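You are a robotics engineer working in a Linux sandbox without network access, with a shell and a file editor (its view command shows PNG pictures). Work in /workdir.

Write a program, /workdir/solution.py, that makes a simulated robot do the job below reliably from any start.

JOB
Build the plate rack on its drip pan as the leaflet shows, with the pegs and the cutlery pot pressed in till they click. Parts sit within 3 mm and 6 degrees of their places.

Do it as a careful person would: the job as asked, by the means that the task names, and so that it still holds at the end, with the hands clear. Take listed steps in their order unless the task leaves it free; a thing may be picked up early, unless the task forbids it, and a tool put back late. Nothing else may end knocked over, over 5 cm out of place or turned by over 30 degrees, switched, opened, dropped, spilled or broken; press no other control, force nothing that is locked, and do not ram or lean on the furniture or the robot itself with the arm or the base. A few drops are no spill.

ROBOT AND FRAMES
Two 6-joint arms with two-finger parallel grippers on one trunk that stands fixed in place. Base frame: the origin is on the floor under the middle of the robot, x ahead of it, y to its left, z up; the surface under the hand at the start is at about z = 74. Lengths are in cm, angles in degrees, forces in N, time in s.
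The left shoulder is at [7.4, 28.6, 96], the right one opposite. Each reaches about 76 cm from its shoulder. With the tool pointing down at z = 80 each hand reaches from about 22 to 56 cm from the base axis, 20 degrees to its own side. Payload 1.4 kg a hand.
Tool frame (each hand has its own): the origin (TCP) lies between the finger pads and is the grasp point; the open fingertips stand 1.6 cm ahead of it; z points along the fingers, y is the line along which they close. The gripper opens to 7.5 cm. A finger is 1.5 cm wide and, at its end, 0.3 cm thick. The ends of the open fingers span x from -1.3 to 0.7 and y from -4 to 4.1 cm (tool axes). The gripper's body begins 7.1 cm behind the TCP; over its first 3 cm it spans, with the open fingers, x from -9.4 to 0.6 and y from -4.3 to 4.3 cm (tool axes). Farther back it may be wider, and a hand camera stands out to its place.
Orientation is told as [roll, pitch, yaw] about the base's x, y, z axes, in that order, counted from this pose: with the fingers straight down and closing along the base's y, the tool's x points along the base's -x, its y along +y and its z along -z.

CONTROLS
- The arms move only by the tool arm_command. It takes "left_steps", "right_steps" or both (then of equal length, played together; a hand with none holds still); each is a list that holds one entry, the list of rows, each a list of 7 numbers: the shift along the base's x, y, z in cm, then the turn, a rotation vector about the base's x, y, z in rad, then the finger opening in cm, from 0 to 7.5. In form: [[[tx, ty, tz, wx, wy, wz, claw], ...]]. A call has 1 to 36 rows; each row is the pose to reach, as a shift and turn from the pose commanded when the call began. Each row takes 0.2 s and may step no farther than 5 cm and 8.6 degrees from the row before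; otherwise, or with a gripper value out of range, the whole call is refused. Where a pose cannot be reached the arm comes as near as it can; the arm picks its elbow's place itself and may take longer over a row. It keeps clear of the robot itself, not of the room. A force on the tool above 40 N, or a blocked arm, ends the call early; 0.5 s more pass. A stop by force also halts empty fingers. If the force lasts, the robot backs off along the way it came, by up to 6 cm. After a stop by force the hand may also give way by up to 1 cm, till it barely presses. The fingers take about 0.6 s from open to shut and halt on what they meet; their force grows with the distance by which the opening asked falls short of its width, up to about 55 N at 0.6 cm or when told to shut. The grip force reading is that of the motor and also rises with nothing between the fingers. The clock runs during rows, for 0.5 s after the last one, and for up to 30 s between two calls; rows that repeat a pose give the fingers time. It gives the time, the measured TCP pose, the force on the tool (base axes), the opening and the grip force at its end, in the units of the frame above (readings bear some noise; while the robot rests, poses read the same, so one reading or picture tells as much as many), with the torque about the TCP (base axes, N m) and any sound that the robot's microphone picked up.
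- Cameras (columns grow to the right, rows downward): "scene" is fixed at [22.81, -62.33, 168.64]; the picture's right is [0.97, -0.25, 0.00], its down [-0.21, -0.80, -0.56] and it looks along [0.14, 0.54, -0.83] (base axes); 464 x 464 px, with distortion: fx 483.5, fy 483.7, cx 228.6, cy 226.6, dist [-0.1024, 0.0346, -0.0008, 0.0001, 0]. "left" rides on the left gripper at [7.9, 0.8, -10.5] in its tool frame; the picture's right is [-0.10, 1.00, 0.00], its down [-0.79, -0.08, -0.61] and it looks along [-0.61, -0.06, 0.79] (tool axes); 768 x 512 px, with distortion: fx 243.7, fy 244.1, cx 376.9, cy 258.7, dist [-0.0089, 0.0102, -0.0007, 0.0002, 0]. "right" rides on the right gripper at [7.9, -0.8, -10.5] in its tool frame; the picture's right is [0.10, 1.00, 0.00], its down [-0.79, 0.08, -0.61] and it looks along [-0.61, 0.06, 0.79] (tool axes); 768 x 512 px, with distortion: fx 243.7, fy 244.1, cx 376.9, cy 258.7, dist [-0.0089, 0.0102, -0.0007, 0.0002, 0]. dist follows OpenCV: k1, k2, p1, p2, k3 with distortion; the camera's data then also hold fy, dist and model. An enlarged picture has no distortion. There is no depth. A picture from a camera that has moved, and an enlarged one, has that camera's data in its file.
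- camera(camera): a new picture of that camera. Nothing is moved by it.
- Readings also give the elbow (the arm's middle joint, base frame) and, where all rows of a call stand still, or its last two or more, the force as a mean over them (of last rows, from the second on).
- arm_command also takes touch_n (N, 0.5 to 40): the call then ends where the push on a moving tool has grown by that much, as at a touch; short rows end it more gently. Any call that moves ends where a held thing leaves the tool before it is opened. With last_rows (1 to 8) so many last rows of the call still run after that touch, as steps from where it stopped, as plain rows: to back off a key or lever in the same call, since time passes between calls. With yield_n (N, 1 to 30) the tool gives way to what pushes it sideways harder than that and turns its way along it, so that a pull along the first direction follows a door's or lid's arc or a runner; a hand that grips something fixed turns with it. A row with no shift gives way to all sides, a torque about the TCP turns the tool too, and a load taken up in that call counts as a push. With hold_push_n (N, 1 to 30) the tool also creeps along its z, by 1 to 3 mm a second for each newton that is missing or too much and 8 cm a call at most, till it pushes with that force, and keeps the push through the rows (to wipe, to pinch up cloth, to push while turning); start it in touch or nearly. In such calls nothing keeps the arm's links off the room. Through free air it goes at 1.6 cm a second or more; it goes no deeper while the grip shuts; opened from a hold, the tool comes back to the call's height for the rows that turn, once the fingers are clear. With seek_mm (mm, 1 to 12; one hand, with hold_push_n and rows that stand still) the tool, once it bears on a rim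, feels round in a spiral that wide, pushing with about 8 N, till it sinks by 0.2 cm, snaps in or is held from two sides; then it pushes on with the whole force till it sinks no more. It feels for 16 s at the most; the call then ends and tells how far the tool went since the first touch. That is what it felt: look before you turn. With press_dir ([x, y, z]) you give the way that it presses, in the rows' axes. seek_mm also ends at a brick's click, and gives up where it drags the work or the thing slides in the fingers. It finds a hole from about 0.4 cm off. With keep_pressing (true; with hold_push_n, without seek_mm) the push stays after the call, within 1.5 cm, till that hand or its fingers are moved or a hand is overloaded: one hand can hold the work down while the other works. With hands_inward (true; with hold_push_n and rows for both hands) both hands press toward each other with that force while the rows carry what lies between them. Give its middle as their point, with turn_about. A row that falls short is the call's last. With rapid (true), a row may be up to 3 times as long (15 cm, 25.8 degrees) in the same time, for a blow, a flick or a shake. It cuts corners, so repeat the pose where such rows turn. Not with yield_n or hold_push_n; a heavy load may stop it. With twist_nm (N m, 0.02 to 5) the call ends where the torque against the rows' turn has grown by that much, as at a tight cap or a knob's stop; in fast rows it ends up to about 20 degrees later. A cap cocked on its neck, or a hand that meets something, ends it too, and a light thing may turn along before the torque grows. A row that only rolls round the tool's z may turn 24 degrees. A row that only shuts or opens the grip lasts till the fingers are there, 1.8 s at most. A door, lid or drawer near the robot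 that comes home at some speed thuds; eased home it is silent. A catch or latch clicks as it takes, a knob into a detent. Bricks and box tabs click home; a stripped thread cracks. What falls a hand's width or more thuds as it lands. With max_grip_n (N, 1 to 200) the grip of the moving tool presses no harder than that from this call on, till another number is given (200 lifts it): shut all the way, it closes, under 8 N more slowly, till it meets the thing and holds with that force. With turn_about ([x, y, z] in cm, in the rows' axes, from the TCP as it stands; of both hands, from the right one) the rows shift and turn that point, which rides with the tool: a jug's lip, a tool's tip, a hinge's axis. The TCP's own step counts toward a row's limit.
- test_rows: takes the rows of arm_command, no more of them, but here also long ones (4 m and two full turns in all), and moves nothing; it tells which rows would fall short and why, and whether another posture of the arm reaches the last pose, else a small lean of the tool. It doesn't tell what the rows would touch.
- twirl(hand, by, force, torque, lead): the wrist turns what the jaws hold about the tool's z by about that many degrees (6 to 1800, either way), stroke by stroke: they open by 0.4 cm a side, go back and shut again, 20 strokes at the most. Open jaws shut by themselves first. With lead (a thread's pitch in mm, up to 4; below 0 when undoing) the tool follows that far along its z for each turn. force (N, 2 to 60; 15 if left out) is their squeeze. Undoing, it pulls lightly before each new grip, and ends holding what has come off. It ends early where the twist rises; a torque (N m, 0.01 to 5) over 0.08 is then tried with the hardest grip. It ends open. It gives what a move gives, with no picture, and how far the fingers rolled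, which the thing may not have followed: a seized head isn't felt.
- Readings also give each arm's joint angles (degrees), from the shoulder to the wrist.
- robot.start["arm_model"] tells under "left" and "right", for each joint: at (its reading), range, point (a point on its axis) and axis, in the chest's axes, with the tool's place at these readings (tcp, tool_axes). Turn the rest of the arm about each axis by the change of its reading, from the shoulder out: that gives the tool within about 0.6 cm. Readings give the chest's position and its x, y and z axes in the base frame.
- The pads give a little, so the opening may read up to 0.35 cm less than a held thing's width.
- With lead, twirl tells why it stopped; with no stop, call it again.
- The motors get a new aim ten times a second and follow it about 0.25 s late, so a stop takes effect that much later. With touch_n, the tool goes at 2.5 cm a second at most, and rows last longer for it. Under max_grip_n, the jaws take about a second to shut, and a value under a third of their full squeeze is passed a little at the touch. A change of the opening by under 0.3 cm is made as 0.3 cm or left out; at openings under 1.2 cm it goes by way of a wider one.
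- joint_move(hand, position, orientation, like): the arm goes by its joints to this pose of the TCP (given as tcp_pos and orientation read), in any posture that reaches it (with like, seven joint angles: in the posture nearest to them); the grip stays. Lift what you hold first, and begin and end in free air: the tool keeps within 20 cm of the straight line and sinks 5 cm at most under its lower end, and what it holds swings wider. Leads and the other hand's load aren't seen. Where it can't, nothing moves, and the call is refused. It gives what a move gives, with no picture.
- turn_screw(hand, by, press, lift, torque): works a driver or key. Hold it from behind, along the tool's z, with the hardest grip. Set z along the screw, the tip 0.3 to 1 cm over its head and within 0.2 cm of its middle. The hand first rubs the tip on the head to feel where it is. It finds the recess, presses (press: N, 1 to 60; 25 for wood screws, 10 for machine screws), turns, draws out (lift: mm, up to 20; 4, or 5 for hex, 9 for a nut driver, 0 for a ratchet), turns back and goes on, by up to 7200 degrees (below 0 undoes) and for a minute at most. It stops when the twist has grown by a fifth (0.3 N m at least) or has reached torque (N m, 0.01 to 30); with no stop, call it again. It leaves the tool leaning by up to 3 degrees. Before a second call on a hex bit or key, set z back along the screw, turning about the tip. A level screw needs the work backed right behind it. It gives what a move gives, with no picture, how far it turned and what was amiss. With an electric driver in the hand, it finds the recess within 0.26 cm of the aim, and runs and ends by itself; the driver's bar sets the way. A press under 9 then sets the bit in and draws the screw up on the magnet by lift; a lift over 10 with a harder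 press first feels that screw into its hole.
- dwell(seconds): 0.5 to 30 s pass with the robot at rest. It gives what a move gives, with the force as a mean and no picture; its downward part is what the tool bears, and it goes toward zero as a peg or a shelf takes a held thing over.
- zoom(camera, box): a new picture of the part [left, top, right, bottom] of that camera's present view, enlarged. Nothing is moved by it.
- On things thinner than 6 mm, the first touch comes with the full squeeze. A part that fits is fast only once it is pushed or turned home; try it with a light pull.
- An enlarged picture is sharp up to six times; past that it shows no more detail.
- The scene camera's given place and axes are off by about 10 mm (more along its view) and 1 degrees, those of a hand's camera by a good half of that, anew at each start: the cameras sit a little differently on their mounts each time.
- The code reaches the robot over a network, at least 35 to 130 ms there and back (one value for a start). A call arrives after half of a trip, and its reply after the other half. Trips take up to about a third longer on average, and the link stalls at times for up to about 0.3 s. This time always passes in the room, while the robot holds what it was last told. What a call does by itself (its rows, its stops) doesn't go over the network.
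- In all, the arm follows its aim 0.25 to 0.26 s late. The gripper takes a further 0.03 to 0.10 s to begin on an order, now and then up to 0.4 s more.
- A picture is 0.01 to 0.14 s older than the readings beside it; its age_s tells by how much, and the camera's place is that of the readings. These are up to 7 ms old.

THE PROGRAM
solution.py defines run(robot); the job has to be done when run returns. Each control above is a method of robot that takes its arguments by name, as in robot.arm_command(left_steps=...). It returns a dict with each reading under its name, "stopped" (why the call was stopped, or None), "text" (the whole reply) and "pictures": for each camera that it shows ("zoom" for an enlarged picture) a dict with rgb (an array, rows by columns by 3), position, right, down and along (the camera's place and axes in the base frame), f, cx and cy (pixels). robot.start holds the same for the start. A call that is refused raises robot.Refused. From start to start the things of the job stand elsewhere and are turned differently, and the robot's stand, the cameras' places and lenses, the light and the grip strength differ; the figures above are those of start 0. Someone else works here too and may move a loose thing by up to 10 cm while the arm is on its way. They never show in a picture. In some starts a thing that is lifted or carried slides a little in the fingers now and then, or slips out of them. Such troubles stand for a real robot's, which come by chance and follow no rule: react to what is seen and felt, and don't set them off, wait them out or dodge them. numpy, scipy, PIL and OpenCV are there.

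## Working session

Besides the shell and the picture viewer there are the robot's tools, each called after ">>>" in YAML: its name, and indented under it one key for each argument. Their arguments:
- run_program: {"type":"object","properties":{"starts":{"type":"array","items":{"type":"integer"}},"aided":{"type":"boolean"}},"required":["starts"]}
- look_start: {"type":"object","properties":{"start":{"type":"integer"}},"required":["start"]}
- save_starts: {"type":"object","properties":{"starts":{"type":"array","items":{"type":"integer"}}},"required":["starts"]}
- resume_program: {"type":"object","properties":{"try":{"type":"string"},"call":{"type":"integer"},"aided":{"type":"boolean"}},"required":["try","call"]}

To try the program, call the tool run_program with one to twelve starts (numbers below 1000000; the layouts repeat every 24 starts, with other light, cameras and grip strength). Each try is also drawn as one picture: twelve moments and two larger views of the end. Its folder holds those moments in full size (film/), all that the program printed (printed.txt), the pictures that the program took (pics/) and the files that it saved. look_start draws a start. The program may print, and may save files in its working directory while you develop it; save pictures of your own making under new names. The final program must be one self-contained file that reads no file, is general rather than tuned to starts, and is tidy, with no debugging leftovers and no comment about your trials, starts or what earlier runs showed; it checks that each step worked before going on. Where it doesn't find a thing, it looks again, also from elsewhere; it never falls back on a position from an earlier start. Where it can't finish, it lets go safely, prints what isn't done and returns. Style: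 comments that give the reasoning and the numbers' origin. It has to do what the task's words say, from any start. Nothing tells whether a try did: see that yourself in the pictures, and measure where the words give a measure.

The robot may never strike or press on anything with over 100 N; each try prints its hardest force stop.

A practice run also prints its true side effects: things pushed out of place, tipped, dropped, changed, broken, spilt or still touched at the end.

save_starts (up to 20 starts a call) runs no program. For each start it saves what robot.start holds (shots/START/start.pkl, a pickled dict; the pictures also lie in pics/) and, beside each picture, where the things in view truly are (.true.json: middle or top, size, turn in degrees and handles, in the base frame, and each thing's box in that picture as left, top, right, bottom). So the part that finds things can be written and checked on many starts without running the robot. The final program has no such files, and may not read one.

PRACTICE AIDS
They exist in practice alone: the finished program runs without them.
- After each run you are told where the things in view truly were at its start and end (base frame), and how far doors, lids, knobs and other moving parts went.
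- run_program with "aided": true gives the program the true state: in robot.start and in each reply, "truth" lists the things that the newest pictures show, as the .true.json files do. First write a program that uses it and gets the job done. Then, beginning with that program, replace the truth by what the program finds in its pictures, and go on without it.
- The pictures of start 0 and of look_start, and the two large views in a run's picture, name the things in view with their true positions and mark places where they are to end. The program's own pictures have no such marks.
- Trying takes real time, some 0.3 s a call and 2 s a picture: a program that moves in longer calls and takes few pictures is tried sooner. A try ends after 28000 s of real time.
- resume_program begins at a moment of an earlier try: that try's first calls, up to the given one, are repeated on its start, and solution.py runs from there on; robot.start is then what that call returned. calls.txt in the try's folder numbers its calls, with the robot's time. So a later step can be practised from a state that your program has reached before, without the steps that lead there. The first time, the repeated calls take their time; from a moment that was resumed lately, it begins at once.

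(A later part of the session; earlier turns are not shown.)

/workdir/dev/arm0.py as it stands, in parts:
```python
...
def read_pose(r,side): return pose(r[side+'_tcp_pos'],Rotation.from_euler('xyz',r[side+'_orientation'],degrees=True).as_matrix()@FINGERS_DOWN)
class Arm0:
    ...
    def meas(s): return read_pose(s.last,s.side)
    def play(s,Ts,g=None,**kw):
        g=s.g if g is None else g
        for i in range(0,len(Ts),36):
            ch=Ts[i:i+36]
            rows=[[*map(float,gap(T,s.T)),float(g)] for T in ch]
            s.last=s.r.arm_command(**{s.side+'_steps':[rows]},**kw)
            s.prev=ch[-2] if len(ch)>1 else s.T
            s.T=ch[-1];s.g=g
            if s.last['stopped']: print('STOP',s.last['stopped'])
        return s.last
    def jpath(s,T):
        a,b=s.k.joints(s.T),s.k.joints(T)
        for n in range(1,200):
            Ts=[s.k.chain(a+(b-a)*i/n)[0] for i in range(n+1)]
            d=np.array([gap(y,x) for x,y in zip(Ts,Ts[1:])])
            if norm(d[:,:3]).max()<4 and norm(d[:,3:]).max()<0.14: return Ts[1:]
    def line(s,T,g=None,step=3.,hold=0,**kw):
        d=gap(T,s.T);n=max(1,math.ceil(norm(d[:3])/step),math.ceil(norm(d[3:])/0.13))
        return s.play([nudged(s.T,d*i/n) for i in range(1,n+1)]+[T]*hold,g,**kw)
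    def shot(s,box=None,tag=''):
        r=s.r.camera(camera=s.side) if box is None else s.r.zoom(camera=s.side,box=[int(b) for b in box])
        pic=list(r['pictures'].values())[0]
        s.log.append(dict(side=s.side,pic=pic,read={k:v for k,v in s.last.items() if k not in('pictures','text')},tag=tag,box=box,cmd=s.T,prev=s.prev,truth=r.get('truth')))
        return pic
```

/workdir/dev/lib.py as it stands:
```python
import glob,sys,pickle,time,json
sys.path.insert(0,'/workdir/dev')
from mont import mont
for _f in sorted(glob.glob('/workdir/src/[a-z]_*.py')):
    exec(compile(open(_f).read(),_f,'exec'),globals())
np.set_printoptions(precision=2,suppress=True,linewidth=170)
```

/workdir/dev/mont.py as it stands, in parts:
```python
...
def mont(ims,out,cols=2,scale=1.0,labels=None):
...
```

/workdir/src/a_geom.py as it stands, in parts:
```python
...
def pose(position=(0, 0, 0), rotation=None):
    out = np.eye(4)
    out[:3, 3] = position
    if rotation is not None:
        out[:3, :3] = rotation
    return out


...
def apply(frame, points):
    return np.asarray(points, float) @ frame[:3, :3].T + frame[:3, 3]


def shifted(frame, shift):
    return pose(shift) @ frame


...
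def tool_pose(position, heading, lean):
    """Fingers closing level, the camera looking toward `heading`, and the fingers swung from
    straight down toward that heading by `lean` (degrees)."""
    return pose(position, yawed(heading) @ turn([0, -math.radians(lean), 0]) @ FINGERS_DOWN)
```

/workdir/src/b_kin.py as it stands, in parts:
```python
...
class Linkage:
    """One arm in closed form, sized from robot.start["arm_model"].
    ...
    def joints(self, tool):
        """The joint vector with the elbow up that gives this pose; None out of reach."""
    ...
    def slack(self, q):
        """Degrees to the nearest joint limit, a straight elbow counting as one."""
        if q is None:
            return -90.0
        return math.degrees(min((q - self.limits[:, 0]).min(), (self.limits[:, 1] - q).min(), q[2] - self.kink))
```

>>> run_program:
  starts: [0,1,2,4,8,9]
  aided: true

```text
start 0: the program ran to its end; ended at 204 s after 110 calls; force stops 0; side effects: none; picture: runs/006_start0/film.png
truly, at the start (base frame, cm): drip pan middle [32.4, 5.2, 74.7], turned 178.0 degrees; rack foot middle [31.0, 22.2, 76.6], turned -90.0 degrees; rack foot middle [31.0, 27.4, 76.6], turned -90.0 degrees; plain rail middle [35.0, 32.8, 75.7], turned 0.0 degrees; plain rail middle [35.0, 38.4, 75.7], turned 0.0 degrees; green rail middle [36.8, 51.5, 75.4], turned -152.0 degrees; long peg middle [47.5, -22.0, 80.7], turned -90.0 degrees; long peg middle [47.5, -28.0, 80.7], turned -90.0 degrees; long peg middle [47.5, -34.0, 80.7], turned -90.0 degrees; long peg middle [47.5, -40.0, 80.7], turned -90.0 degrees; long peg middle [41.3, -22.0, 80.7], turned -90.0 degrees; long peg middle [41.3, -28.0, 80.7], turned -90.0 degrees; long peg middle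 [41.3, -34.0, 80.7], turned -90.0 degrees; long peg middle [41.3, -40.0, 80.7], turned -90.0 degrees; short peg middle [35.0, -22.0, 78.7], turned -90.0 degrees; short peg middle [35.0, -28.0, 78.7], turned -90.0 degrees
truly, at the end (base frame, cm): drip pan middle [32.4, 5.2, 74.7], turned 178.0 degrees; rack foot middle [31.0, 22.2, 76.6], turned -90.0 degrees; rack foot middle [31.0, 27.4, 76.6], turned -90.0 degrees; plain rail middle [35.0, 32.8, 75.7], turned 0.0 degrees; plain rail middle [35.0, 38.4, 75.7], turned 0.0 degrees; green rail middle [36.8, 51.5, 75.4], turned -152.0 degrees; long peg middle [47.5, -22.0, 80.7], turned -90.0 degrees; long peg middle [47.5, -28.0, 80.7], turned -90.0 degrees; long peg middle [47.5, -34.0, 80.7], turned -90.0 degrees; long peg middle [47.5, -40.0, 80.7], turned -90.0 degrees; long peg middle [41.3, -22.0, 80.7], turned -90.0 degrees; long peg middle [41.3, -28.0, 80.7], turned -90.0 degrees; long peg middle [41.3, -34.0, 80.7], turned -90.0 degrees; long peg middle [41.3, -40.0, 80.7], turned -90.0 degrees; short peg middle [35.0, -22.0, 78.7], turned -90.0 degrees; short peg middle [35.0, -28.0, 78.7], turned -90.0 degrees
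210.539696931839

start 1: the program ran to its end; ended at 169 s after 110 calls; force stops 0; side effects: none; picture: runs/006_start1/film.png
truly, at the start (base frame, cm): drip pan middle [36.7, 11.6, 74.7], turned -90.0 degrees; rack foot middle [38.1, 32.8, 76.6], turned -89.0 degrees; rack foot middle [38.0, 38.0, 76.6], turned -89.0 degrees; plain rail middle [41.8, 43.5, 75.7], turned 1.0 degrees; plain rail middle [41.7, 49.1, 75.7], turned 1.0 degrees; green rail middle [43.5, 59.8, 75.4], turned 16.0 degrees; long peg middle [53.5, -10.2, 80.7], turned -89.0 degrees; long peg middle [53.6, -16.2, 80.7], turned -89.0 degrees; long peg middle [53.8, -22.2, 80.7], turned -89.0 degrees; long peg middle [53.9, -28.2, 80.7], turned -89.0 degrees; long peg middle [47.3, -10.4, 80.7], turned -89.0 degrees; long peg middle [47.5, -16.4, 80.7], turned -89.0 degrees; long peg middle [47.6, -22.4, 80.7], turned -89.0 degrees; long peg middle [47.7, -28.4, 80.7], turned -89.0 degrees; short peg middle [41.0, -10.5, 78.7], turned -89.0 degrees; short peg middle [41.2, -16.5, 78.7], turned -89.0 degrees
truly, at the end (base frame, cm): drip pan middle [36.7, 11.6, 74.7], turned -90.0 degrees; rack foot middle [38.1, 32.8, 76.6], turned -89.0 degrees; rack foot middle [38.0, 38.0, 76.6], turned -89.0 degrees; plain rail middle [41.8, 43.5, 75.7], turned 1.0 degrees; plain rail middle [41.7, 49.1, 75.7], turned 1.0 degrees; green rail middle [43.5, 59.8, 75.4], turned 16.0 degrees; long peg middle [53.5, -10.2, 80.7], turned -89.0 degrees; long peg middle [53.6, -16.2, 80.7], turned -89.0 degrees; long peg middle [53.8, -22.2, 80.7], turned -89.0 degrees; long peg middle [53.9, -28.2, 80.7], turned -89.0 degrees; long peg middle [47.3, -10.4, 80.7], turned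 -89.0 degrees; long peg middle [47.5, -16.4, 80.7], turned -89.0 degrees; long peg middle [47.6, -22.4, 80.7], turned -89.0 degrees; long peg middle [47.7, -28.4, 80.7], turned -89.0 degrees; short peg middle [41.0, -10.5, 78.7], turned -89.0 degrees; short peg middle [41.2, -16.5, 78.7], turned -89.0 degrees
174.6305000782013

start 2: the program crashed; ended at 0 s after 1 calls; force stops 0; side effects: none; picture: runs/006_start2/film.png
truly, at the start (base frame, cm): drip pan middle [45.2, 10.7, 74.7], turned -90.0 degrees; rack foot middle [30.8, 31.2, 76.6], turned 92.0 degrees; rack foot middle [35.1, 36.4, 76.6], turned -87.0 degrees; plain rail middle [44.0, 42.2, 75.7], turned 2.0 degrees; plain rail middle [44.4, 49.5, 75.7], turned 172.0 degrees; green rail middle [37.6, 63.9, 74.9], turned -23.0 degrees; long peg middle [53.7, -14.8, 80.7], turned -94.0 degrees; long peg middle [53.3, -20.8, 80.7], turned -94.0 degrees; long peg middle [52.9, -26.8, 80.7], turned -94.0 degrees; long peg middle [52.4, -32.8, 80.7], turned -94.0 degrees; long peg middle [47.5, -14.4, 80.7], turned -94.0 degrees; long peg middle [47.1, -20.4, 80.7], turned -94.0 degrees; long peg middle [46.7, -26.4, 80.7], turned -94.0 degrees; long peg middle [46.3, -32.3, 80.7], turned -94.0 degrees; short peg middle [41.2, -13.9, 78.7], turned -94.0 degrees; short peg middle [40.8, -19.9, 78.7], turned -94.0 degrees
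truly, at the end (base frame, cm): drip pan middle [45.2, 10.7, 74.7], turned -90.0 degrees; rack foot middle [30.8, 31.2, 76.6], turned 92.0 degrees; rack foot middle [35.1, 36.4, 76.6], turned -87.0 degrees; plain rail middle [44.0, 42.2, 75.7], turned 2.0 degrees; plain rail middle [44.4, 49.5, 75.7], turned 172.0 degrees; green rail middle [37.6, 63.9, 74.9], turned -23.0 degrees; long peg middle [53.7, -14.8, 80.7], turned -94.0 degrees; long peg middle [53.3, -20.8, 80.7], turned -94.0 degrees; long peg middle [52.9, -26.8, 80.7], turned -94.0 degrees; long peg middle [52.4, -32.8, 80.7], turned -94.0 degrees; long peg middle [47.5, -14.4, 80.7], turned -94.0 degrees; long peg middle [47.1, -20.4, 80.7], turned -94.0 degrees; long peg middle [46.7, -26.4, 80.7], turned -94.0 degrees; long peg middle [46.3, -32.3, 80.7], turned -94.0 degrees; short peg middle [41.2, -13.9, 78.7], turned -94.0 degrees; short peg middle [40.8, -19.9, 78.7], turned -94.0 degrees
Traceback (most recent call last):
  File "solution.py", line 11, in run
    L.play(L.jpath(tool_pose([28,40,100],0,10)));R.play(R.jpath(tool_pose([28,-40,100],0,10)))
    ~~~~~~^^^^^^^^^^^^^^^^^^^^^^^^^^^^^^^^^^^^^^
  File "/workdir/dev/arm0.py", line 14, in play
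    s.last=s.r.arm_command(**{s.side+'_steps':[rows]},**kw)
           ~~~~~~~~~~~~~~~^^^^^^^^^^^^^^^^^^^^^^^^^^^^^^^^^
Refused: 7.51 is not a number from 0 to 7.5

start 4: the program ran to its end; ended at 177 s after 123 calls; force stops 0; side effects: none; picture: runs/006_start4/film.png
truly, at the start (base frame, cm): drip pan middle [44.7, 15.4, 74.7], turned -85.0 degrees; rack foot middle [34.0, 36.3, 76.6], turned -89.0 degrees; rack foot middle [33.9, 41.5, 76.6], turned -89.0 degrees; plain rail middle [37.9, 46.9, 75.7], turned 1.0 degrees; plain rail middle [47.8, 70.3, 74.9], turned -2.0 degrees; green rail middle [41.2, 56.8, 75.7], turned 22.0 degrees; long peg middle [53.0, -7.4, 80.7], turned -85.0 degrees; long peg middle [53.5, -13.4, 80.7], turned -85.0 degrees; long peg middle [54.0, -19.4, 80.7], turned -85.0 degrees; long peg middle [54.5, -25.4, 80.7], turned -85.0 degrees; long peg middle [46.8, -7.9, 80.7], turned -85.0 degrees; long peg middle [47.3, -13.9, 80.7], turned -85.0 degrees; long peg middle [47.8, -19.9, 80.7], turned -85.0 degrees; long peg middle [48.3, -25.9, 80.7], turned -85.0 degrees; short peg middle [40.5, -8.4, 78.7], turned -85.0 degrees; short peg middle [41.0, -14.4, 78.7], turned -85.0 degrees
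truly, at the end (base frame, cm): drip pan middle [44.7, 15.4, 74.7], turned -85.0 degrees; rack foot middle [34.0, 36.3, 76.6], turned -89.0 degrees; rack foot middle [33.9, 41.5, 76.6], turned -89.0 degrees; plain rail middle [37.9, 46.9, 75.7], turned 1.0 degrees; plain rail middle [47.8, 70.3, 74.9], turned -2.0 degrees; green rail middle [41.2, 56.8, 75.7], turned 22.0 degrees; long peg middle [53.0, -7.4, 80.7], turned -85.0 degrees; long peg middle [53.5, -13.4, 80.7], turned -85.0 degrees; long peg middle [54.0, -19.4, 80.7], turned -85.0 degrees; long peg middle [54.5, -25.4, 80.7], turned -85.0 degrees; long peg middle [46.8, -7.9, 80.7], turned -85.0 degrees; long peg middle [47.3, -13.9, 80.7], turned -85.0 degrees; long peg middle [47.8, -19.9, 80.7], turned -85.0 degrees; long peg middle [48.3, -25.9, 80.7], turned -85.0 degrees; short peg middle [40.5, -8.4, 78.7], turned -85.0 degrees; short peg middle [41.0, -14.4, 78.7], turned -85.0 degrees
198.11373448371887

start 8: the program ran to its end; ended at 167 s after 123 calls; force stops 0; side effects: none; picture: runs/006_start8/film.png
truly, at the start (base frame, cm): drip pan middle [50.5, 11.5, 74.7], turned -90.0 degrees; rack foot middle [45.4, 32.3, 76.6], turned -90.0 degrees; rack foot middle [45.4, 37.5, 76.6], turned -90.0 degrees; plain rail middle [49.4, 42.9, 75.7], turned 0.0 degrees; plain rail middle [49.4, 48.5, 75.7], turned 0.0 degrees; green rail middle [49.4, 54.1, 75.7], turned 0.0 degrees; long peg middle [63.5, -12.1, 80.7], turned -91.0 degrees; long peg middle [63.4, -18.1, 80.7], turned -91.0 degrees; long peg middle [63.3, -24.1, 80.7], turned -91.0 degrees; long peg middle [63.2, -30.1, 80.7], turned -91.0 degrees; long peg middle [57.3, -12.1, 80.7], turned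 -91.0 degrees; long peg middle [57.2, -18.1, 80.7], turned -91.0 degrees; long peg middle [57.1, -24.1, 80.7], turned -91.0 degrees; long peg middle [57.0, -30.1, 80.7], turned -91.0 degrees; short peg middle [51.0, -12.0, 78.7], turned -91.0 degrees; short peg middle [50.9, -18.0, 78.7], turned -91.0 degrees
truly, at the end (base frame, cm): drip pan middle [50.5, 11.5, 74.7], turned -90.0 degrees; rack foot middle [45.4, 32.3, 76.6], turned -90.0 degrees; rack foot middle [45.4, 37.5, 76.6], turned -90.0 degrees; plain rail middle [49.4, 42.9, 75.7], turned 0.0 degrees; plain rail middle [49.4, 48.5, 75.7], turned 0.0 degrees; green rail middle [49.4, 54.1, 75.7], turned 0.0 degrees; long peg middle [63.5, -12.1, 80.7], turned -91.0 degrees; long peg middle [63.4, -18.1, 80.7], turned -91.0 degrees; long peg middle [63.3, -24.1, 80.7], turned -91.0 degrees; long peg middle [63.2, -30.1, 80.7], turned -91.0 degrees; long peg middle [57.3, -12.1, 80.7], turned -91.0 degrees; long peg middle [57.2, -18.1, 80.7], turned -91.0 degrees; long peg middle [57.1, -24.1, 80.7], turned -91.0 degrees; long peg middle [57.0, -30.1, 80.7], turned -91.0 degrees; short peg middle [51.0, -12.0, 78.7], turned -91.0 degrees; short peg middle [50.9, -18.0, 78.7], turned -91.0 degrees
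188.312903881073

start 9: the program crashed; ended at 0 s after 1 calls; force stops 0; side effects: none; picture: runs/006_start9/film.png
truly, at the start (base frame, cm): drip pan middle [42.7, 13.4, 74.7], turned -12.0 degrees; rack foot middle [38.9, 42.1, 76.6], turned -95.0 degrees; rack foot middle [50.9, 33.0, 75.8], turned -96.0 degrees; plain rail middle [43.9, 52.2, 75.7], turned -5.0 degrees; plain rail middle [44.4, 57.8, 75.7], turned -5.0 degrees; green rail middle [50.6, 66.3, 75.4], turned 0.0 degrees; long peg middle [58.5, -9.0, 80.7], turned -92.0 degrees; long peg middle [58.3, -15.0, 80.7], turned -92.0 degrees; long peg middle [58.1, -21.0, 80.7], turned -92.0 degrees; long peg middle [57.8, -27.0, 80.7], turned -92.0 degrees; long peg middle [52.3, -8.8, 80.7], turned -92.0 degrees; long peg middle [52.1, -14.8, 80.7], turned -92.0 degrees; long peg middle [51.9, -20.8, 80.7], turned -92.0 degrees; long peg middle [51.6, -26.8, 80.7], turned -92.0 degrees; short peg middle [46.0, -8.6, 78.7], turned -92.0 degrees; short peg middle [45.8, -14.6, 78.7], turned -92.0 degrees
truly, at the end (base frame, cm): drip pan middle [42.7, 13.4, 74.7], turned -12.0 degrees; rack foot middle [38.9, 42.1, 76.6], turned -95.0 degrees; rack foot middle [50.9, 33.0, 75.8], turned -96.0 degrees; plain rail middle [43.9, 52.2, 75.7], turned -5.0 degrees; plain rail middle [44.4, 57.8, 75.7], turned -5.0 degrees; green rail middle [50.6, 66.3, 75.4], turned 0.0 degrees; long peg middle [58.5, -9.0, 80.7], turned -92.0 degrees; long peg middle [58.3, -15.0, 80.7], turned -92.0 degrees; long peg middle [58.1, -21.0, 80.7], turned -92.0 degrees; long peg middle [57.8, -27.0, 80.7], turned -92.0 degrees; long peg middle [52.3, -8.8, 80.7], turned -92.0 degrees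; long peg middle [52.1, -14.8, 80.7], turned -92.0 degrees; long peg middle [51.9, -20.8, 80.7], turned -92.0 degrees; long peg middle [51.6, -26.8, 80.7], turned -92.0 degrees; short peg middle [46.0, -8.6, 78.7], turned -92.0 degrees; short peg middle [45.8, -14.6, 78.7], turned -92.0 degrees
Traceback (most recent call last):
  File "solution.py", line 11, in run
    L.play(L.jpath(tool_pose([28,40,100],0,10)));R.play(R.jpath(tool_pose([28,-40,100],0,10)))
    ~~~~~~^^^^^^^^^^^^^^^^^^^^^^^^^^^^^^^^^^^^^^
  File "/workdir/dev/arm0.py", line 14, in play
    s.last=s.r.arm_command(**{s.side+'_steps':[rows]},**kw)
           ~~~~~~~~~~~~~~~^^^^^^^^^^^^^^^^^^^^^^^^^^^^^^^^^
Refused: 7.51 is not a number from 0 to 7.5
```

```bash
cd /workdir && cat > tmp/t.py <<'EOF'
import sys; sys.path.insert(0,'/workdir/dev')
from arm0 import *
D=pickle.load(open('runs/006_start8/log.pkl','rb'));log=D['log']
o=[e for e in log if e['tag']=='other' and e['box']]
ims=[]
for e in o:
    p=e['pic'];im=p['rgb'].copy();C=pose(p['position'],np.column_stack([p['right'],p['down'],p['along']]))
    ims.append(im)
    print(read_pose(e['read'],'right')[:3,3], (inv(read_pose(e['read'],'right'))@C)[:3,3],p['f'])
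ims+=[e['pic']['rgb'] for e in log if e['tag']=='fingers']
mont(ims,'tmp/a.png',2,1)
EOF
python3 tmp/t.py
```

```text
[ 27.81 -39.84  99.96] [-4.28 67.15  2.01] 622.6
[ 27.81 -39.84  99.96] [-4.27 67.14  2.02] 622.6
[ 27.81 -39.84  99.96] [-4.27 67.14  2.02] 622.6
[ 27.81 -39.84  99.96] [-4.26 67.14  2.03] 622.6
```

View /workdir/tmp/a.png

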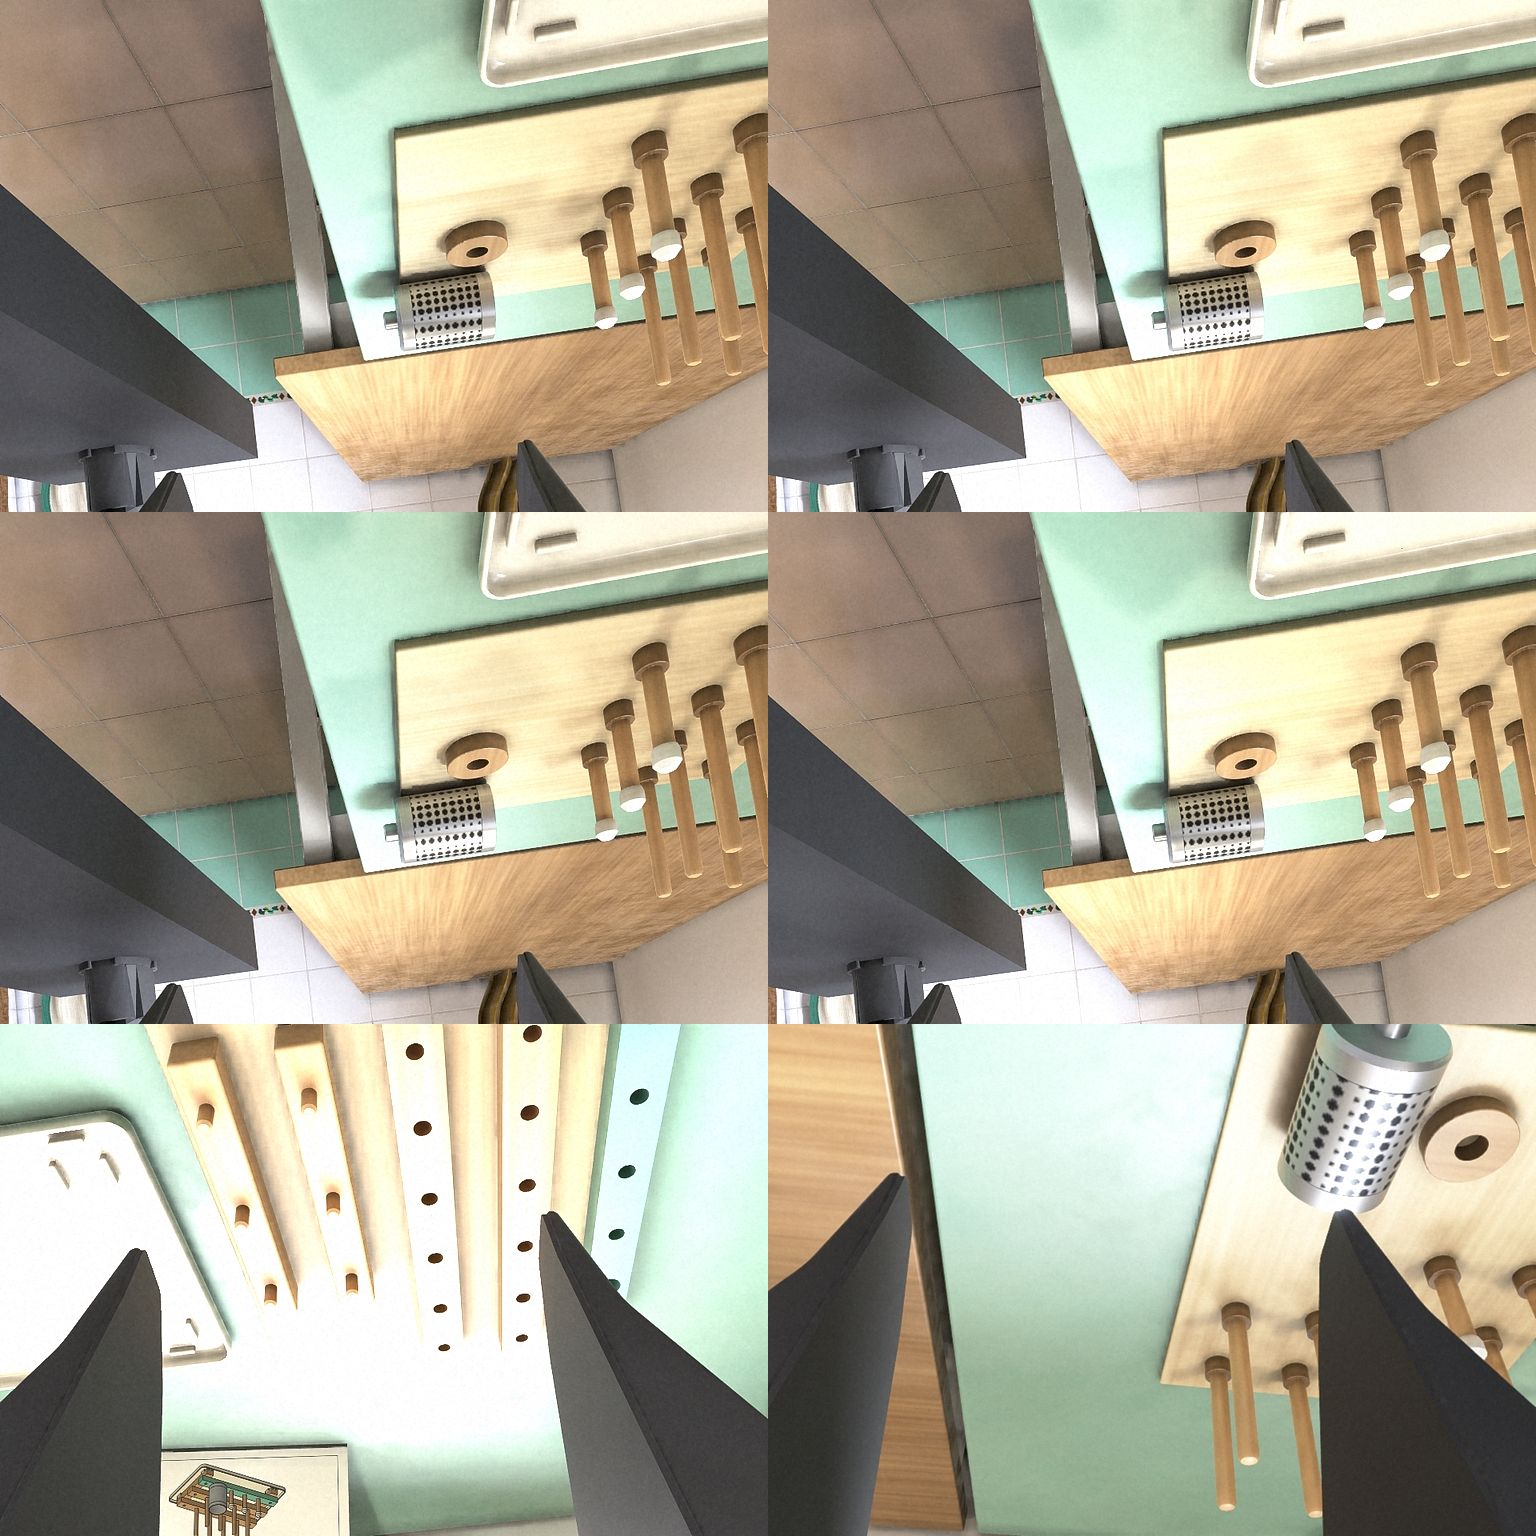

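```bash
cd /workdir && cat > solution.py <<'EOF'
import sys; sys.path.insert(0,'/workdir/dev')
from arm0 import *
def run(robot):
    log=[];t0=time.time()
    L=Arm0(robot,'left',log);R=Arm0(robot,'right',log);L.g=R.g=7.5
    L.play(L.jpath(tool_pose([28,40,100],0,10)));R.play(R.jpath(tool_pose([28,-40,100],0,10)))
    L.play(L.jpath(tool_pose([34,20,108],-90,70)))
    for h,l,g in((0,0,7.5),(90,0,7.5),(90,0,1.3),(-70,0,1.3),(0,0,1.3)):
        X=tool_pose([34,-16,90],h,l)
        if h==90: X=tool_pose([34,-12,90],h,l)
        R.play(R.jpath(X)+[X]*2,g);L.last=R.last
        p=L.shot(None,'other');C=pose(p['position'],np.column_stack([p['right'],p['down'],p['along']]))
        for pt,s in(([-2,0,-8],75),([-2,0,-3],43)):
            d=apply(inv(C)@X,pt);u=p['cx']+p['f']*d[0]/d[2];v=np.clip(p['cy']+p['f']*d[1]/d[2],s,512-s)
            L.shot([u-1.5*s,v-s,u+1.5*s,v+s],'other')
    # does dragging the pan count as a side effect?
    T={}
    for t in robot.start['truth']: T.setdefault(t['name'],[]).append(t)
    R.play(R.jpath(tool_pose([28,-40,100],0,10)))
    pan=np.array(T['drip pan'][0]['centre'])
    L.play(L.jpath(tool_pose([pan[0]-7,pan[1],90],0,10)),0)
    L.line(tool_pose([pan[0]-7,pan[1],80],0,10))
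    r=L.line(tool_pose([pan[0]-7,pan[1],74],0,10),touch_n=4);print(r['text'])
    L.T=L.meas();L.line(shifted(L.T,[0,0,0.4]))
    r=L.line(shifted(L.T,[-11,0,0]),step=0.6);print(r['text'])
    L.line(shifted(L.T,[1,0,10]))
    pickle.dump(dict(log=log,start=robot.start),open('log.pkl','wb'))
EOF
```

```text
(no output)
```

>>> run_program:
  starts: [8]
  aided: true

```text
start 8: the program ran to its end; ended at 38 s after 30 calls; force stops 0; side effects: none; picture: runs/007_start8/film.png
truly, at the start (base frame, cm): drip pan middle [50.5, 11.5, 74.7], turned -90.0 degrees; rack foot middle [45.4, 32.3, 76.6], turned -90.0 degrees; rack foot middle [45.4, 37.5, 76.6], turned -90.0 degrees; plain rail middle [49.4, 42.9, 75.7], turned 0.0 degrees; plain rail middle [49.4, 48.5, 75.7], turned 0.0 degrees; green rail middle [49.4, 54.1, 75.7], turned 0.0 degrees; long peg middle [63.5, -12.1, 80.7], turned -91.0 degrees; long peg middle [63.4, -18.1, 80.7], turned -91.0 degrees; long peg middle [63.3, -24.1, 80.7], turned -91.0 degrees; long peg middle [63.2, -30.1, 80.7], turned -91.0 degrees; long peg middle [57.3, -12.1, 80.7], turned -91.0 degrees; long peg middle [57.2, -18.1, 80.7], turned -91.0 degrees; long peg middle [57.1, -24.1, 80.7], turned -91.0 degrees; long peg middle [57.0, -30.1, 80.7], turned -91.0 degrees; short peg middle [51.0, -12.0, 78.7], turned -91.0 degrees; short peg middle [50.9, -18.0, 78.7], turned -91.0 degrees
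truly, at the end (base frame, cm): drip pan middle [50.5, 11.5, 74.7], turned -90.0 degrees; rack foot middle [45.4, 32.3, 76.6], turned -90.0 degrees; rack foot middle [45.4, 37.5, 76.6], turned -90.0 degrees; plain rail middle [49.4, 42.9, 75.7], turned 0.0 degrees; plain rail middle [49.4, 48.5, 75.7], turned 0.0 degrees; green rail middle [49.4, 54.1, 75.7], turned 0.0 degrees; long peg middle [63.5, -12.1, 80.7], turned -91.0 degrees; long peg middle [63.4, -18.1, 80.7], turned -91.0 degrees; long peg middle [63.3, -24.1, 80.7], turned -91.0 degrees; long peg middle [63.2, -30.1, 80.7], turned -91.0 degrees; long peg middle [57.3, -12.1, 80.7], turned -91.0 degrees; long peg middle [57.2, -18.1, 80.7], turned -91.0 degrees; long peg middle [57.1, -24.1, 80.7], turned -91.0 degrees; long peg middle [57.0, -30.1, 80.7], turned -91.0 degrees; short peg middle [51.0, -12.0, 78.7], turned -91.0 degrees; short peg middle [50.9, -18.0, 78.7], turned -91.0 degrees
STOP stopped in row 2 (left hand): the force on the tool changed by as much as was asked; the commanded pose now lies on the row's line, as far along as the tool got
t: 31.4
left_tcp_pos: [34.5, 27.33, 76.02]
left_orientation: [4.1, 29.6, -2.1]
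left_ft_force: [1.1, 0.9, 0.3]
left_torque: [-0.01, 0.03, -0.02]
left_grip_width: 0.0
left_gripper_force: 39.0
left_joint angles: [6.0, 57.8, 0.0, 83.4, 68.5, 92.1, 3.4]
left_elbow: [30.19, 27.4, 110.11]
right_tcp_pos: [28.09, -39.98, 99.94]
right_orientation: [-0.3, -10.0, -0.5]
right_ft_force: [0.1, -0.3, 0.4]
right_torque: [-0.01, 0.02, -0.01]
right_grip_width: 1.29
right_gripper_force: 0.0
right_joint angles: [-22.9, -6.2, 0.0, 105.1, 71.7, 86.4, -22.1]
right_elbow: [5.2, -29.69, 122.22]
left joints allow a turn about the tool's z of: [120.0, -110.0]
chest position: [-0.0, 0.02, 95.99]
chest axes: [[1.0, 0.0, 0.0], [0.0, 1.0, 0.0], [0.0, 0.0, 1.0]]
stopped in row 2 (left hand): the force on the tool changed by as much as was asked; the commanded pose now lies on the row's line, as far along as the tool got
t: 36.6
left_tcp_pos: [23.47, 27.54, 76.44]
left_orientation: [4.5, 29.8, -1.8]
left_ft_force: [2.9, -0.1, -2.7]
left_torque: [0.02, 0.02, -0.04]
left_grip_width: 0.0
left_gripper_force: 38.8
left_joint angles: [8.0, 41.0, 0.0, 118.7, 50.4, 91.4, 5.4]
left_elbow: [25.1, 27.32, 115.91]
right_tcp_pos: [28.08, -39.98, 99.94]
right_orientation: [-0.3, -10.0, -0.5]
right_ft_force: [1.4, 0.3, 0.6]
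right_torque: [-0.03, -0.02, 0.03]
right_grip_width: 1.29
right_gripper_force: 0.0
right_joint angles: [-22.9, -6.2, 0.0, 105.1, 71.7, 86.4, -22.1]
right_elbow: [5.2, -29.69, 122.22]
left joints allow a turn about the tool's z of: [130.0, -110.0]
chest position: [-0.0, 0.02, 95.99]
chest axes: [[1.0, 0.0, 0.0], [0.0, 1.0, 0.0], [0.0, 0.0, 1.0]]
```

```bash
cd /workdir && cat > tmp/t.py <<'EOF'
import sys; sys.path.insert(0,'/workdir/dev')
from arm0 import *
D=pickle.load(open('runs/007_start8/log.pkl','rb'));log=D['log'];st=D['start']
k=Linkage(st['arm_model']['left'],np.array(st['chest position']))
print(np.degrees(k.joints(tool_pose([34,20,108],-90,70))),np.degrees(k.joints(tool_pose([32,14,98],-90,50))))
print(log[0]['read']['left_joint angles'],log[0]['read']['left_tcp_pos'])
for e in log[::3]: print(e['read']['right_tcp_pos'],e['read']['right_orientation'],e['read']['right_joint angles'])
mont([e['pic']['rgb'] for e in log[:6]],'tmp/a.png',3,.6)
EOF
python3 tmp/t.py
```

```text
[  8.34   8.61  89.26 103.85 -68.4  113.19] [-13.22  -4.92 115.76  53.91 -48.22  69.92]
[-15.5, 1.4, 0.0, 97.0, 87.8, 53.7, -68.1] [30.5, 30.0, 101.8]
[33.76, -16.05, 90.17] [0.2, -0.1, 0.3] [23.4, 19.2, 0.0, 100.0, 60.6, 89.8, 23.1]
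[33.97, -12.05, 89.94] [0.1, -0.1, 89.7] [38.6, 21.1, 0.0, 98.0, 60.9, 89.9, -51.1]
[33.99, -12.06, 89.93] [0.1, -0.1, 89.8] [38.5, 21.1, 0.0, 98.0, 60.9, 89.9, -51.3]
[34.06, -15.94, 89.98] [-0.2, -0.1, -69.6] [18.6, 11.6, 0.0, 110.3, 58.3, 90.1, 88.2]
[34.01, -16.02, 90.03] [0.1, -0.2, -0.3] [23.3, 19.7, 0.0, 99.7, 60.4, 90.0, 23.5]
```

View /workdir/tmp/a.png

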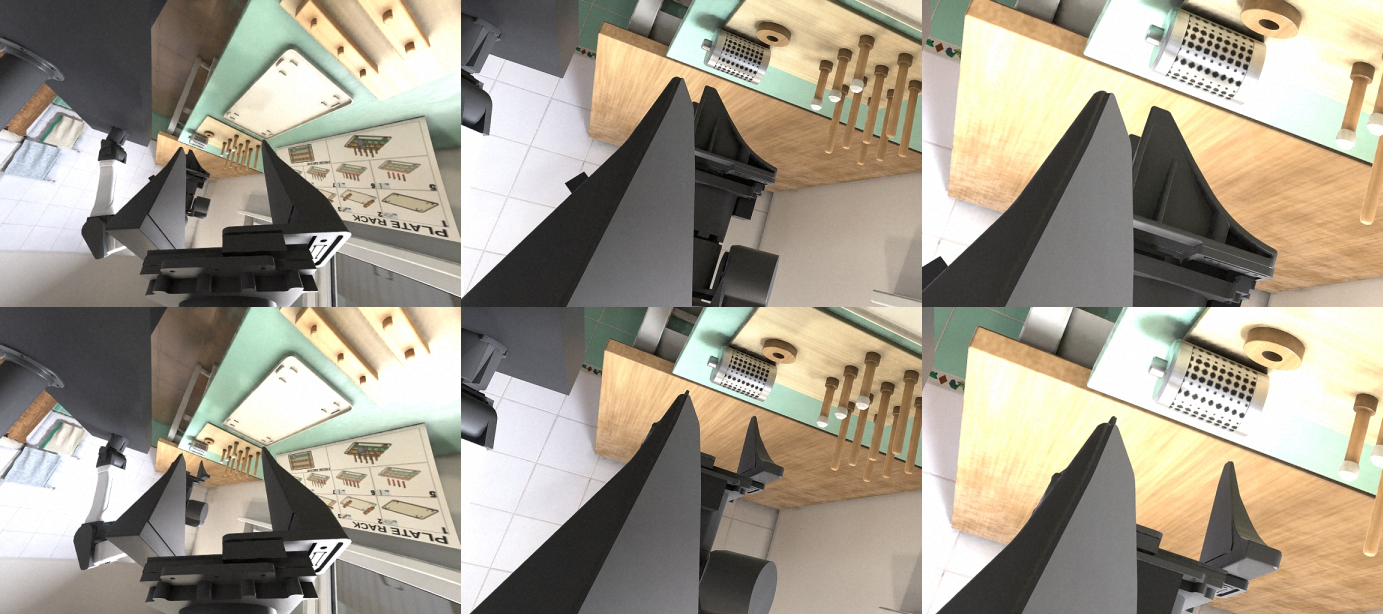

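```bash
cd /workdir && python3 - <<'EOF'
import re
s=open('dev/arm0.py').read()
s=s.replace("        g=s.g if g is None else g\n        for i","        g=min(7.5,s.g if g is None else g)\n        assert min(s.k.slack(s.k.joints(T)) for T in Ts)>1,'limits'\n        for i")
open('dev/arm0.py','w').write(s)
EOF
cat > tmp/t.py <<'EOF'
import sys; sys.path.insert(0,'/workdir/dev')
from arm0 import *
D=pickle.load(open('runs/007_start8/log.pkl','rb'));st=D['start']
k=Linkage(st['arm_model']['left'],np.array(st['chest position']))
for p,h,l in(([42,8,102],-60,85),([44,12,102],-50,85)):
  T=tool_pose(p,h,l);print(np.degrees(k.joints(T)),apply(T,[7.9,.8,-10.5]))
EOF
python3 tmp/t.py
cat > solution.py <<'EOF'
import sys; sys.path.insert(0,'/workdir/dev')
from arm0 import *
def run(robot):
    log=[];t0=time.time()
    L=Arm0(robot,'left',log);R=Arm0(robot,'right',log);L.g=R.g=7.5
    L.play(L.jpath(tool_pose([28,40,100],0,10)));R.play(R.jpath(tool_pose([28,-40,100],0,10)))
    L.play(L.jpath(tool_pose([42,8,104],-60,85)))
    for h,l,g in((20,0,7.5),(110,0,7.5),(110,0,1.3),(-70,0,1.3),(20,0,1.3)):
        X=tool_pose([44,-12,90],h,l)
        R.play(R.jpath(X)+[X]*2,g);L.last=R.last
        p=L.shot(None,'other');C=pose(p['position'],np.column_stack([p['right'],p['down'],p['along']]))
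        for pt,s in(([-2,0,-8],120),([-2,0,-3],55)):
            d=apply(inv(C)@X,pt);u=p['cx']+p['f']*d[0]/d[2];v=np.clip(p['cy']+p['f']*d[1]/d[2],s,512-s)
            L.shot([u-1.5*s,v-s,u+1.5*s,v+s],'other')
    pickle.dump(dict(log=log,start=robot.start),open('log.pkl','wb'))
    T={}
    for t in robot.start['truth']: T.setdefault(t['name'],[]).append(t)
    R.play(R.jpath(tool_pose([28,-40,100],0,10)))
    pan=np.array(T['drip pan'][0]['centre'])
    L.play(L.jpath(tool_pose([pan[0]-7,pan[1],90],0,10)),0)
    L.line(tool_pose([pan[0]-7,pan[1],80],0,10))
    r=L.line(tool_pose([pan[0]-7,pan[1],74],0,10),touch_n=4);print(r['left_tcp_pos'],r['left_ft_force'])
    L.T=L.meas();L.line(shifted(L.T,[0,0,0.4]))
    r=L.line(shifted(L.T,[-12,0,0]),step=0.6);print(r['left_tcp_pos'],r['left_ft_force'])
    L.line(shifted(L.T,[1,0,10]))
EOF
```

```text
[-16.    -3.33 139.8  -39.54 -43.79   4.81] [37.12 18.05 95.05]
[-11.52  -5.23 141.72 -40.11 -38.31   3.96] [37.45 21.05 95.05]
```

>>> run_program:
  starts: [8]
  aided: true

```text
start 8: the program ran to its end; ended at 42 s after 30 calls; force stops 0; side effects: none; picture: runs/008_start8/film.png
truly, at the start (base frame, cm): drip pan middle [50.5, 11.5, 74.7], turned -90.0 degrees; rack foot middle [45.4, 32.3, 76.6], turned -90.0 degrees; rack foot middle [45.4, 37.5, 76.6], turned -90.0 degrees; plain rail middle [49.4, 42.9, 75.7], turned 0.0 degrees; plain rail middle [49.4, 48.5, 75.7], turned 0.0 degrees; green rail middle [49.4, 54.1, 75.7], turned 0.0 degrees; long peg middle [63.5, -12.1, 80.7], turned -91.0 degrees; long peg middle [63.4, -18.1, 80.7], turned -91.0 degrees; long peg middle [63.3, -24.1, 80.7], turned -91.0 degrees; long peg middle [63.2, -30.1, 80.7], turned -91.0 degrees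; long peg middle [57.3, -12.1, 80.7], turned -91.0 degrees; long peg middle [57.2, -18.1, 80.7], turned -91.0 degrees; long peg middle [57.1, -24.1, 80.7], turned -91.0 degrees; long peg middle [57.0, -30.1, 80.7], turned -91.0 degrees; short peg middle [51.0, -12.0, 78.7], turned -91.0 degrees; short peg middle [50.9, -18.0, 78.7], turned -91.0 degrees
truly, at the end (base frame, cm): drip pan middle [44.4, 11.2, 74.7], turned -90.0 degrees; rack foot middle [45.4, 32.3, 76.6], turned -90.0 degrees; rack foot middle [45.4, 37.5, 76.6], turned -90.0 degrees; plain rail middle [49.4, 42.9, 75.7], turned 0.0 degrees; plain rail middle [49.4, 48.5, 75.7], turned 0.0 degrees; green rail middle [49.4, 54.1, 75.7], turned 0.0 degrees; long peg middle [63.5, -12.1, 80.7], turned -91.0 degrees; long peg middle [63.4, -18.1, 80.7], turned -91.0 degrees; long peg middle [63.3, -24.1, 80.7], turned -91.0 degrees; long peg middle [63.2, -30.1, 80.7], turned -91.0 degrees; long peg middle [57.3, -12.1, 80.7], turned -91.0 degrees; long peg middle [57.2, -18.1, 80.7], turned -91.0 degrees; long peg middle [57.1, -24.1, 80.7], turned -91.0 degrees; long peg middle [57.0, -30.1, 80.7], turned -91.0 degrees; short peg middle [51.0, -12.0, 78.7], turned -91.0 degrees; short peg middle [50.9, -18.0, 78.7], turned -91.0 degrees
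STOP stopped in row 2 (left hand): the force on the tool changed by as much as was asked; the commanded pose now lies on the row's line, as far along as the tool got
[43.5, 11.41, 75.99] [-0.1, 0.8, 1.5]
[33.79, 11.0, 76.6] [7.0, -0.1, 3.3]
```

```bash
cd /workdir && cat > tmp/t.py <<'EOF'
import sys; sys.path.insert(0,'/workdir/dev')
from arm0 import *
D=pickle.load(open('runs/008_start8/log.pkl','rb'));log=D['log'];st=D['start']
for e in log[::3]: p=e['pic'];C=pose(p['position'],np.column_stack([p['right'],p['down'],p['along']]));print((inv(read_pose(e['read'],'right'))@C)[:3,3])
mont([log[i]['pic']['rgb'][::-1,::-1] for i in (1,2,4,5,7,8)],'tmp/a.png',2,1)
EOF
python3 tmp/t.py
```

```text
[-4.05 30.6  -6.82]
[-30.6   -3.7   -7.12]
[-30.61  -3.77  -6.89]
[30.55  3.72 -6.95]
[-3.54 30.55 -6.71]
```

View /workdir/tmp/a.png

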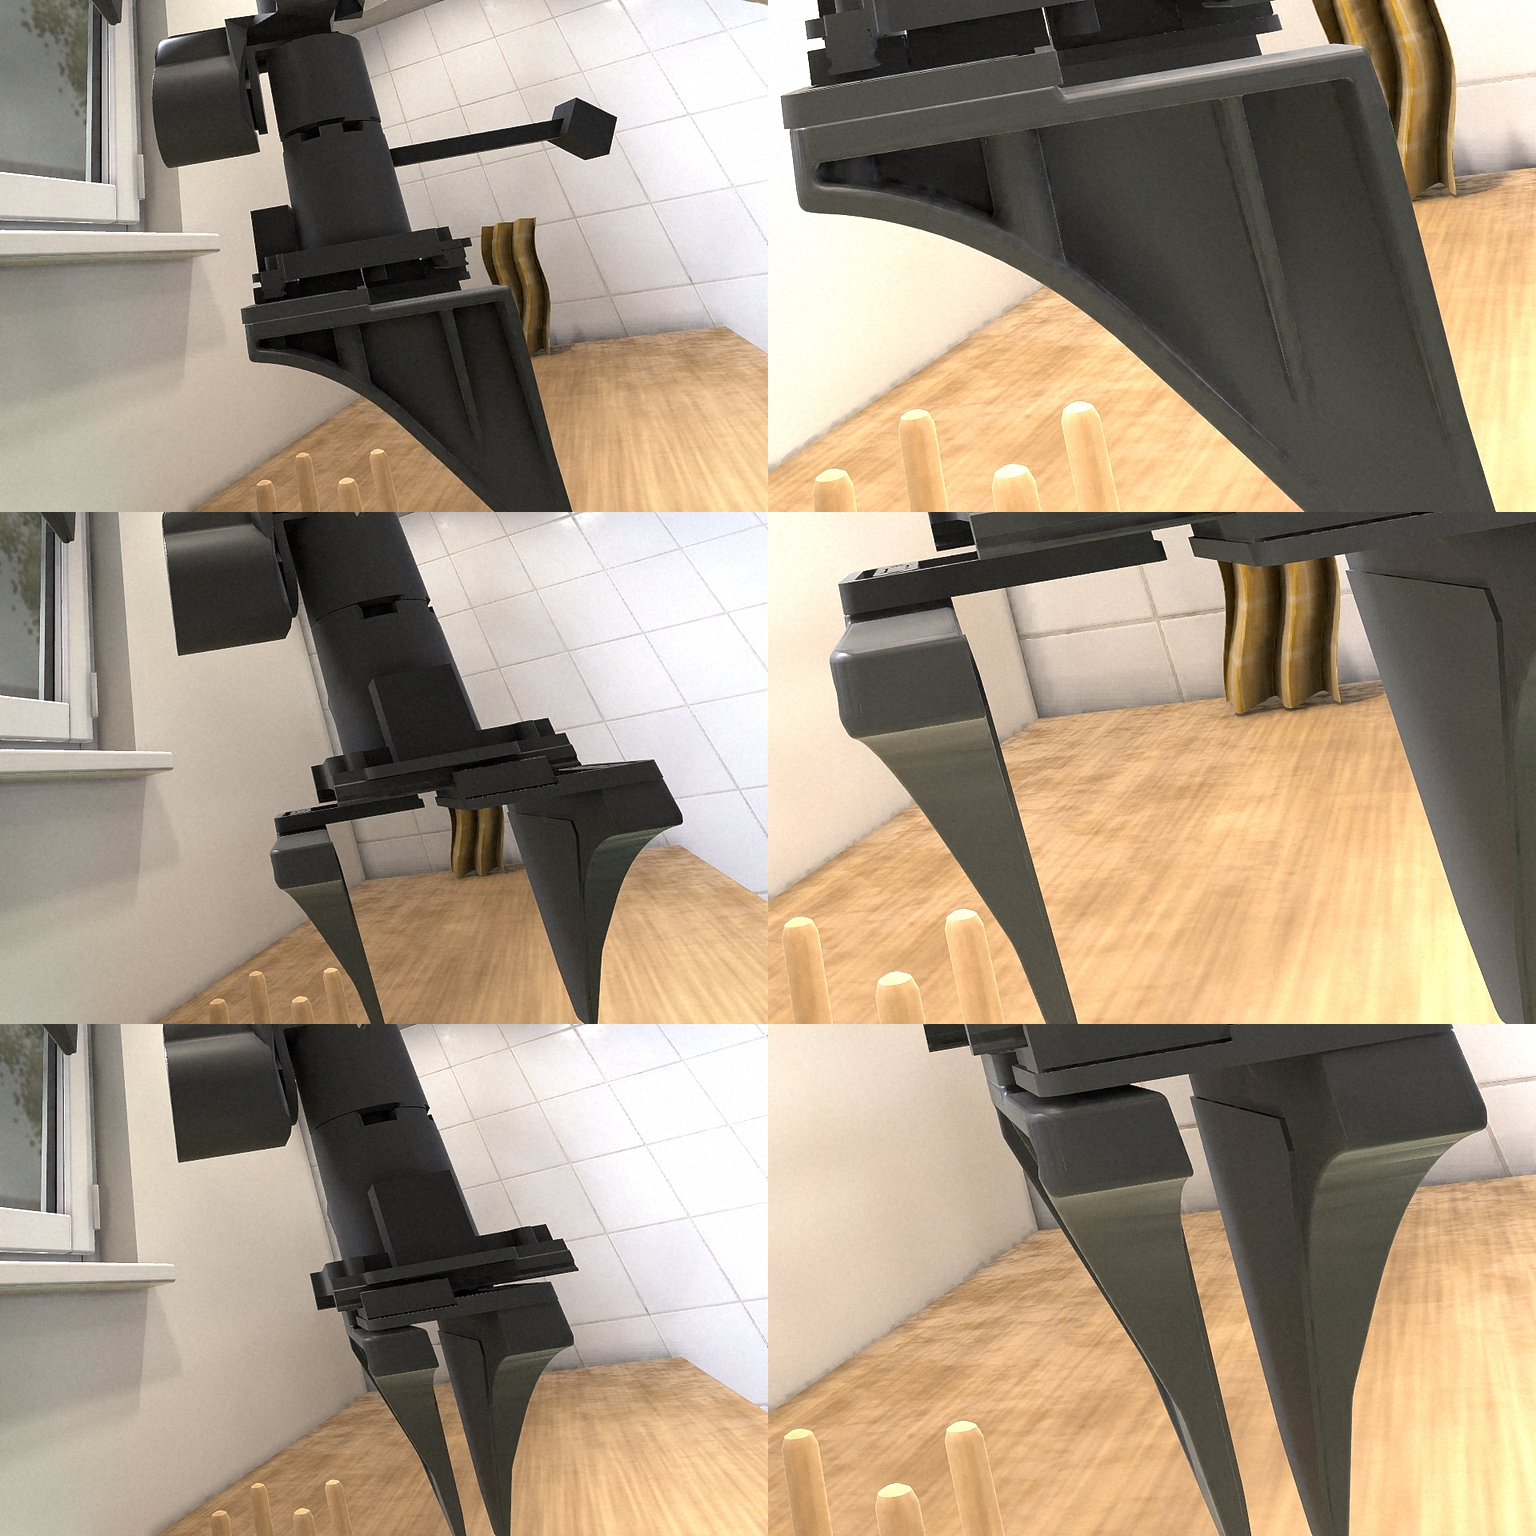

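```bash
cd /workdir && cat > tmp/t.py <<'EOF'
import sys; sys.path.insert(0,'/workdir/dev')
from arm0 import *
D=pickle.load(open('runs/008_start8/log.pkl','rb'));log=D['log'];st=D['start']
log7=pickle.load(open('runs/007_start8/log.pkl','rb'))['log']
def rect(e,o,a,b,ra,rb,s=30):
    p=e['pic'];C=pose(p['position'],np.column_stack([p['right'],p['down'],p['along']]));T=inv(C)@read_pose(e['read'],'right')
    A,B=np.meshgrid(np.arange(*ra,1/s),np.arange(*rb,1/s))
    P=apply(T,np.array(o)+A[...,None]*a+B[...,None]*b)
    im=cv2.remap(p['rgb'],(p['cx']+p['f']*P[...,0]/P[...,2]).astype('f4'),(p['cy']+p['f']*P[...,1]/P[...,2]).astype('f4'),1)
    im=(255*(im/255.)**.55).astype('u1')
    for x in range(ra[0],ra[1]):
        im[:,(x-ra[0])*s]=(255,0,0) if x%5==0 else (120,120,255)
    for y in range(rb[0],rb[1]):
        im[(y-rb[0])*s]=(255,0,0) if y%5==0 else (120,120,255)
    return im
X,Y,Z=np.eye(3)
mont([rect(log[13],[0,1.5,0],X,Z,(-15,11),(-22,3)),rect(log[10],[0.6,0,0],Y,Z,(-10,10),(-22,3)),rect(log7[2],[0,4,0],X,Z,(-12,4),(-9,4)),rect(log7[5],[-0.5,0,0],Y,Z,(-10,10),(-9,4))],'tmp/a.png',2,1)
EOF
python3 tmp/t.py
```

```text
(no output)
```

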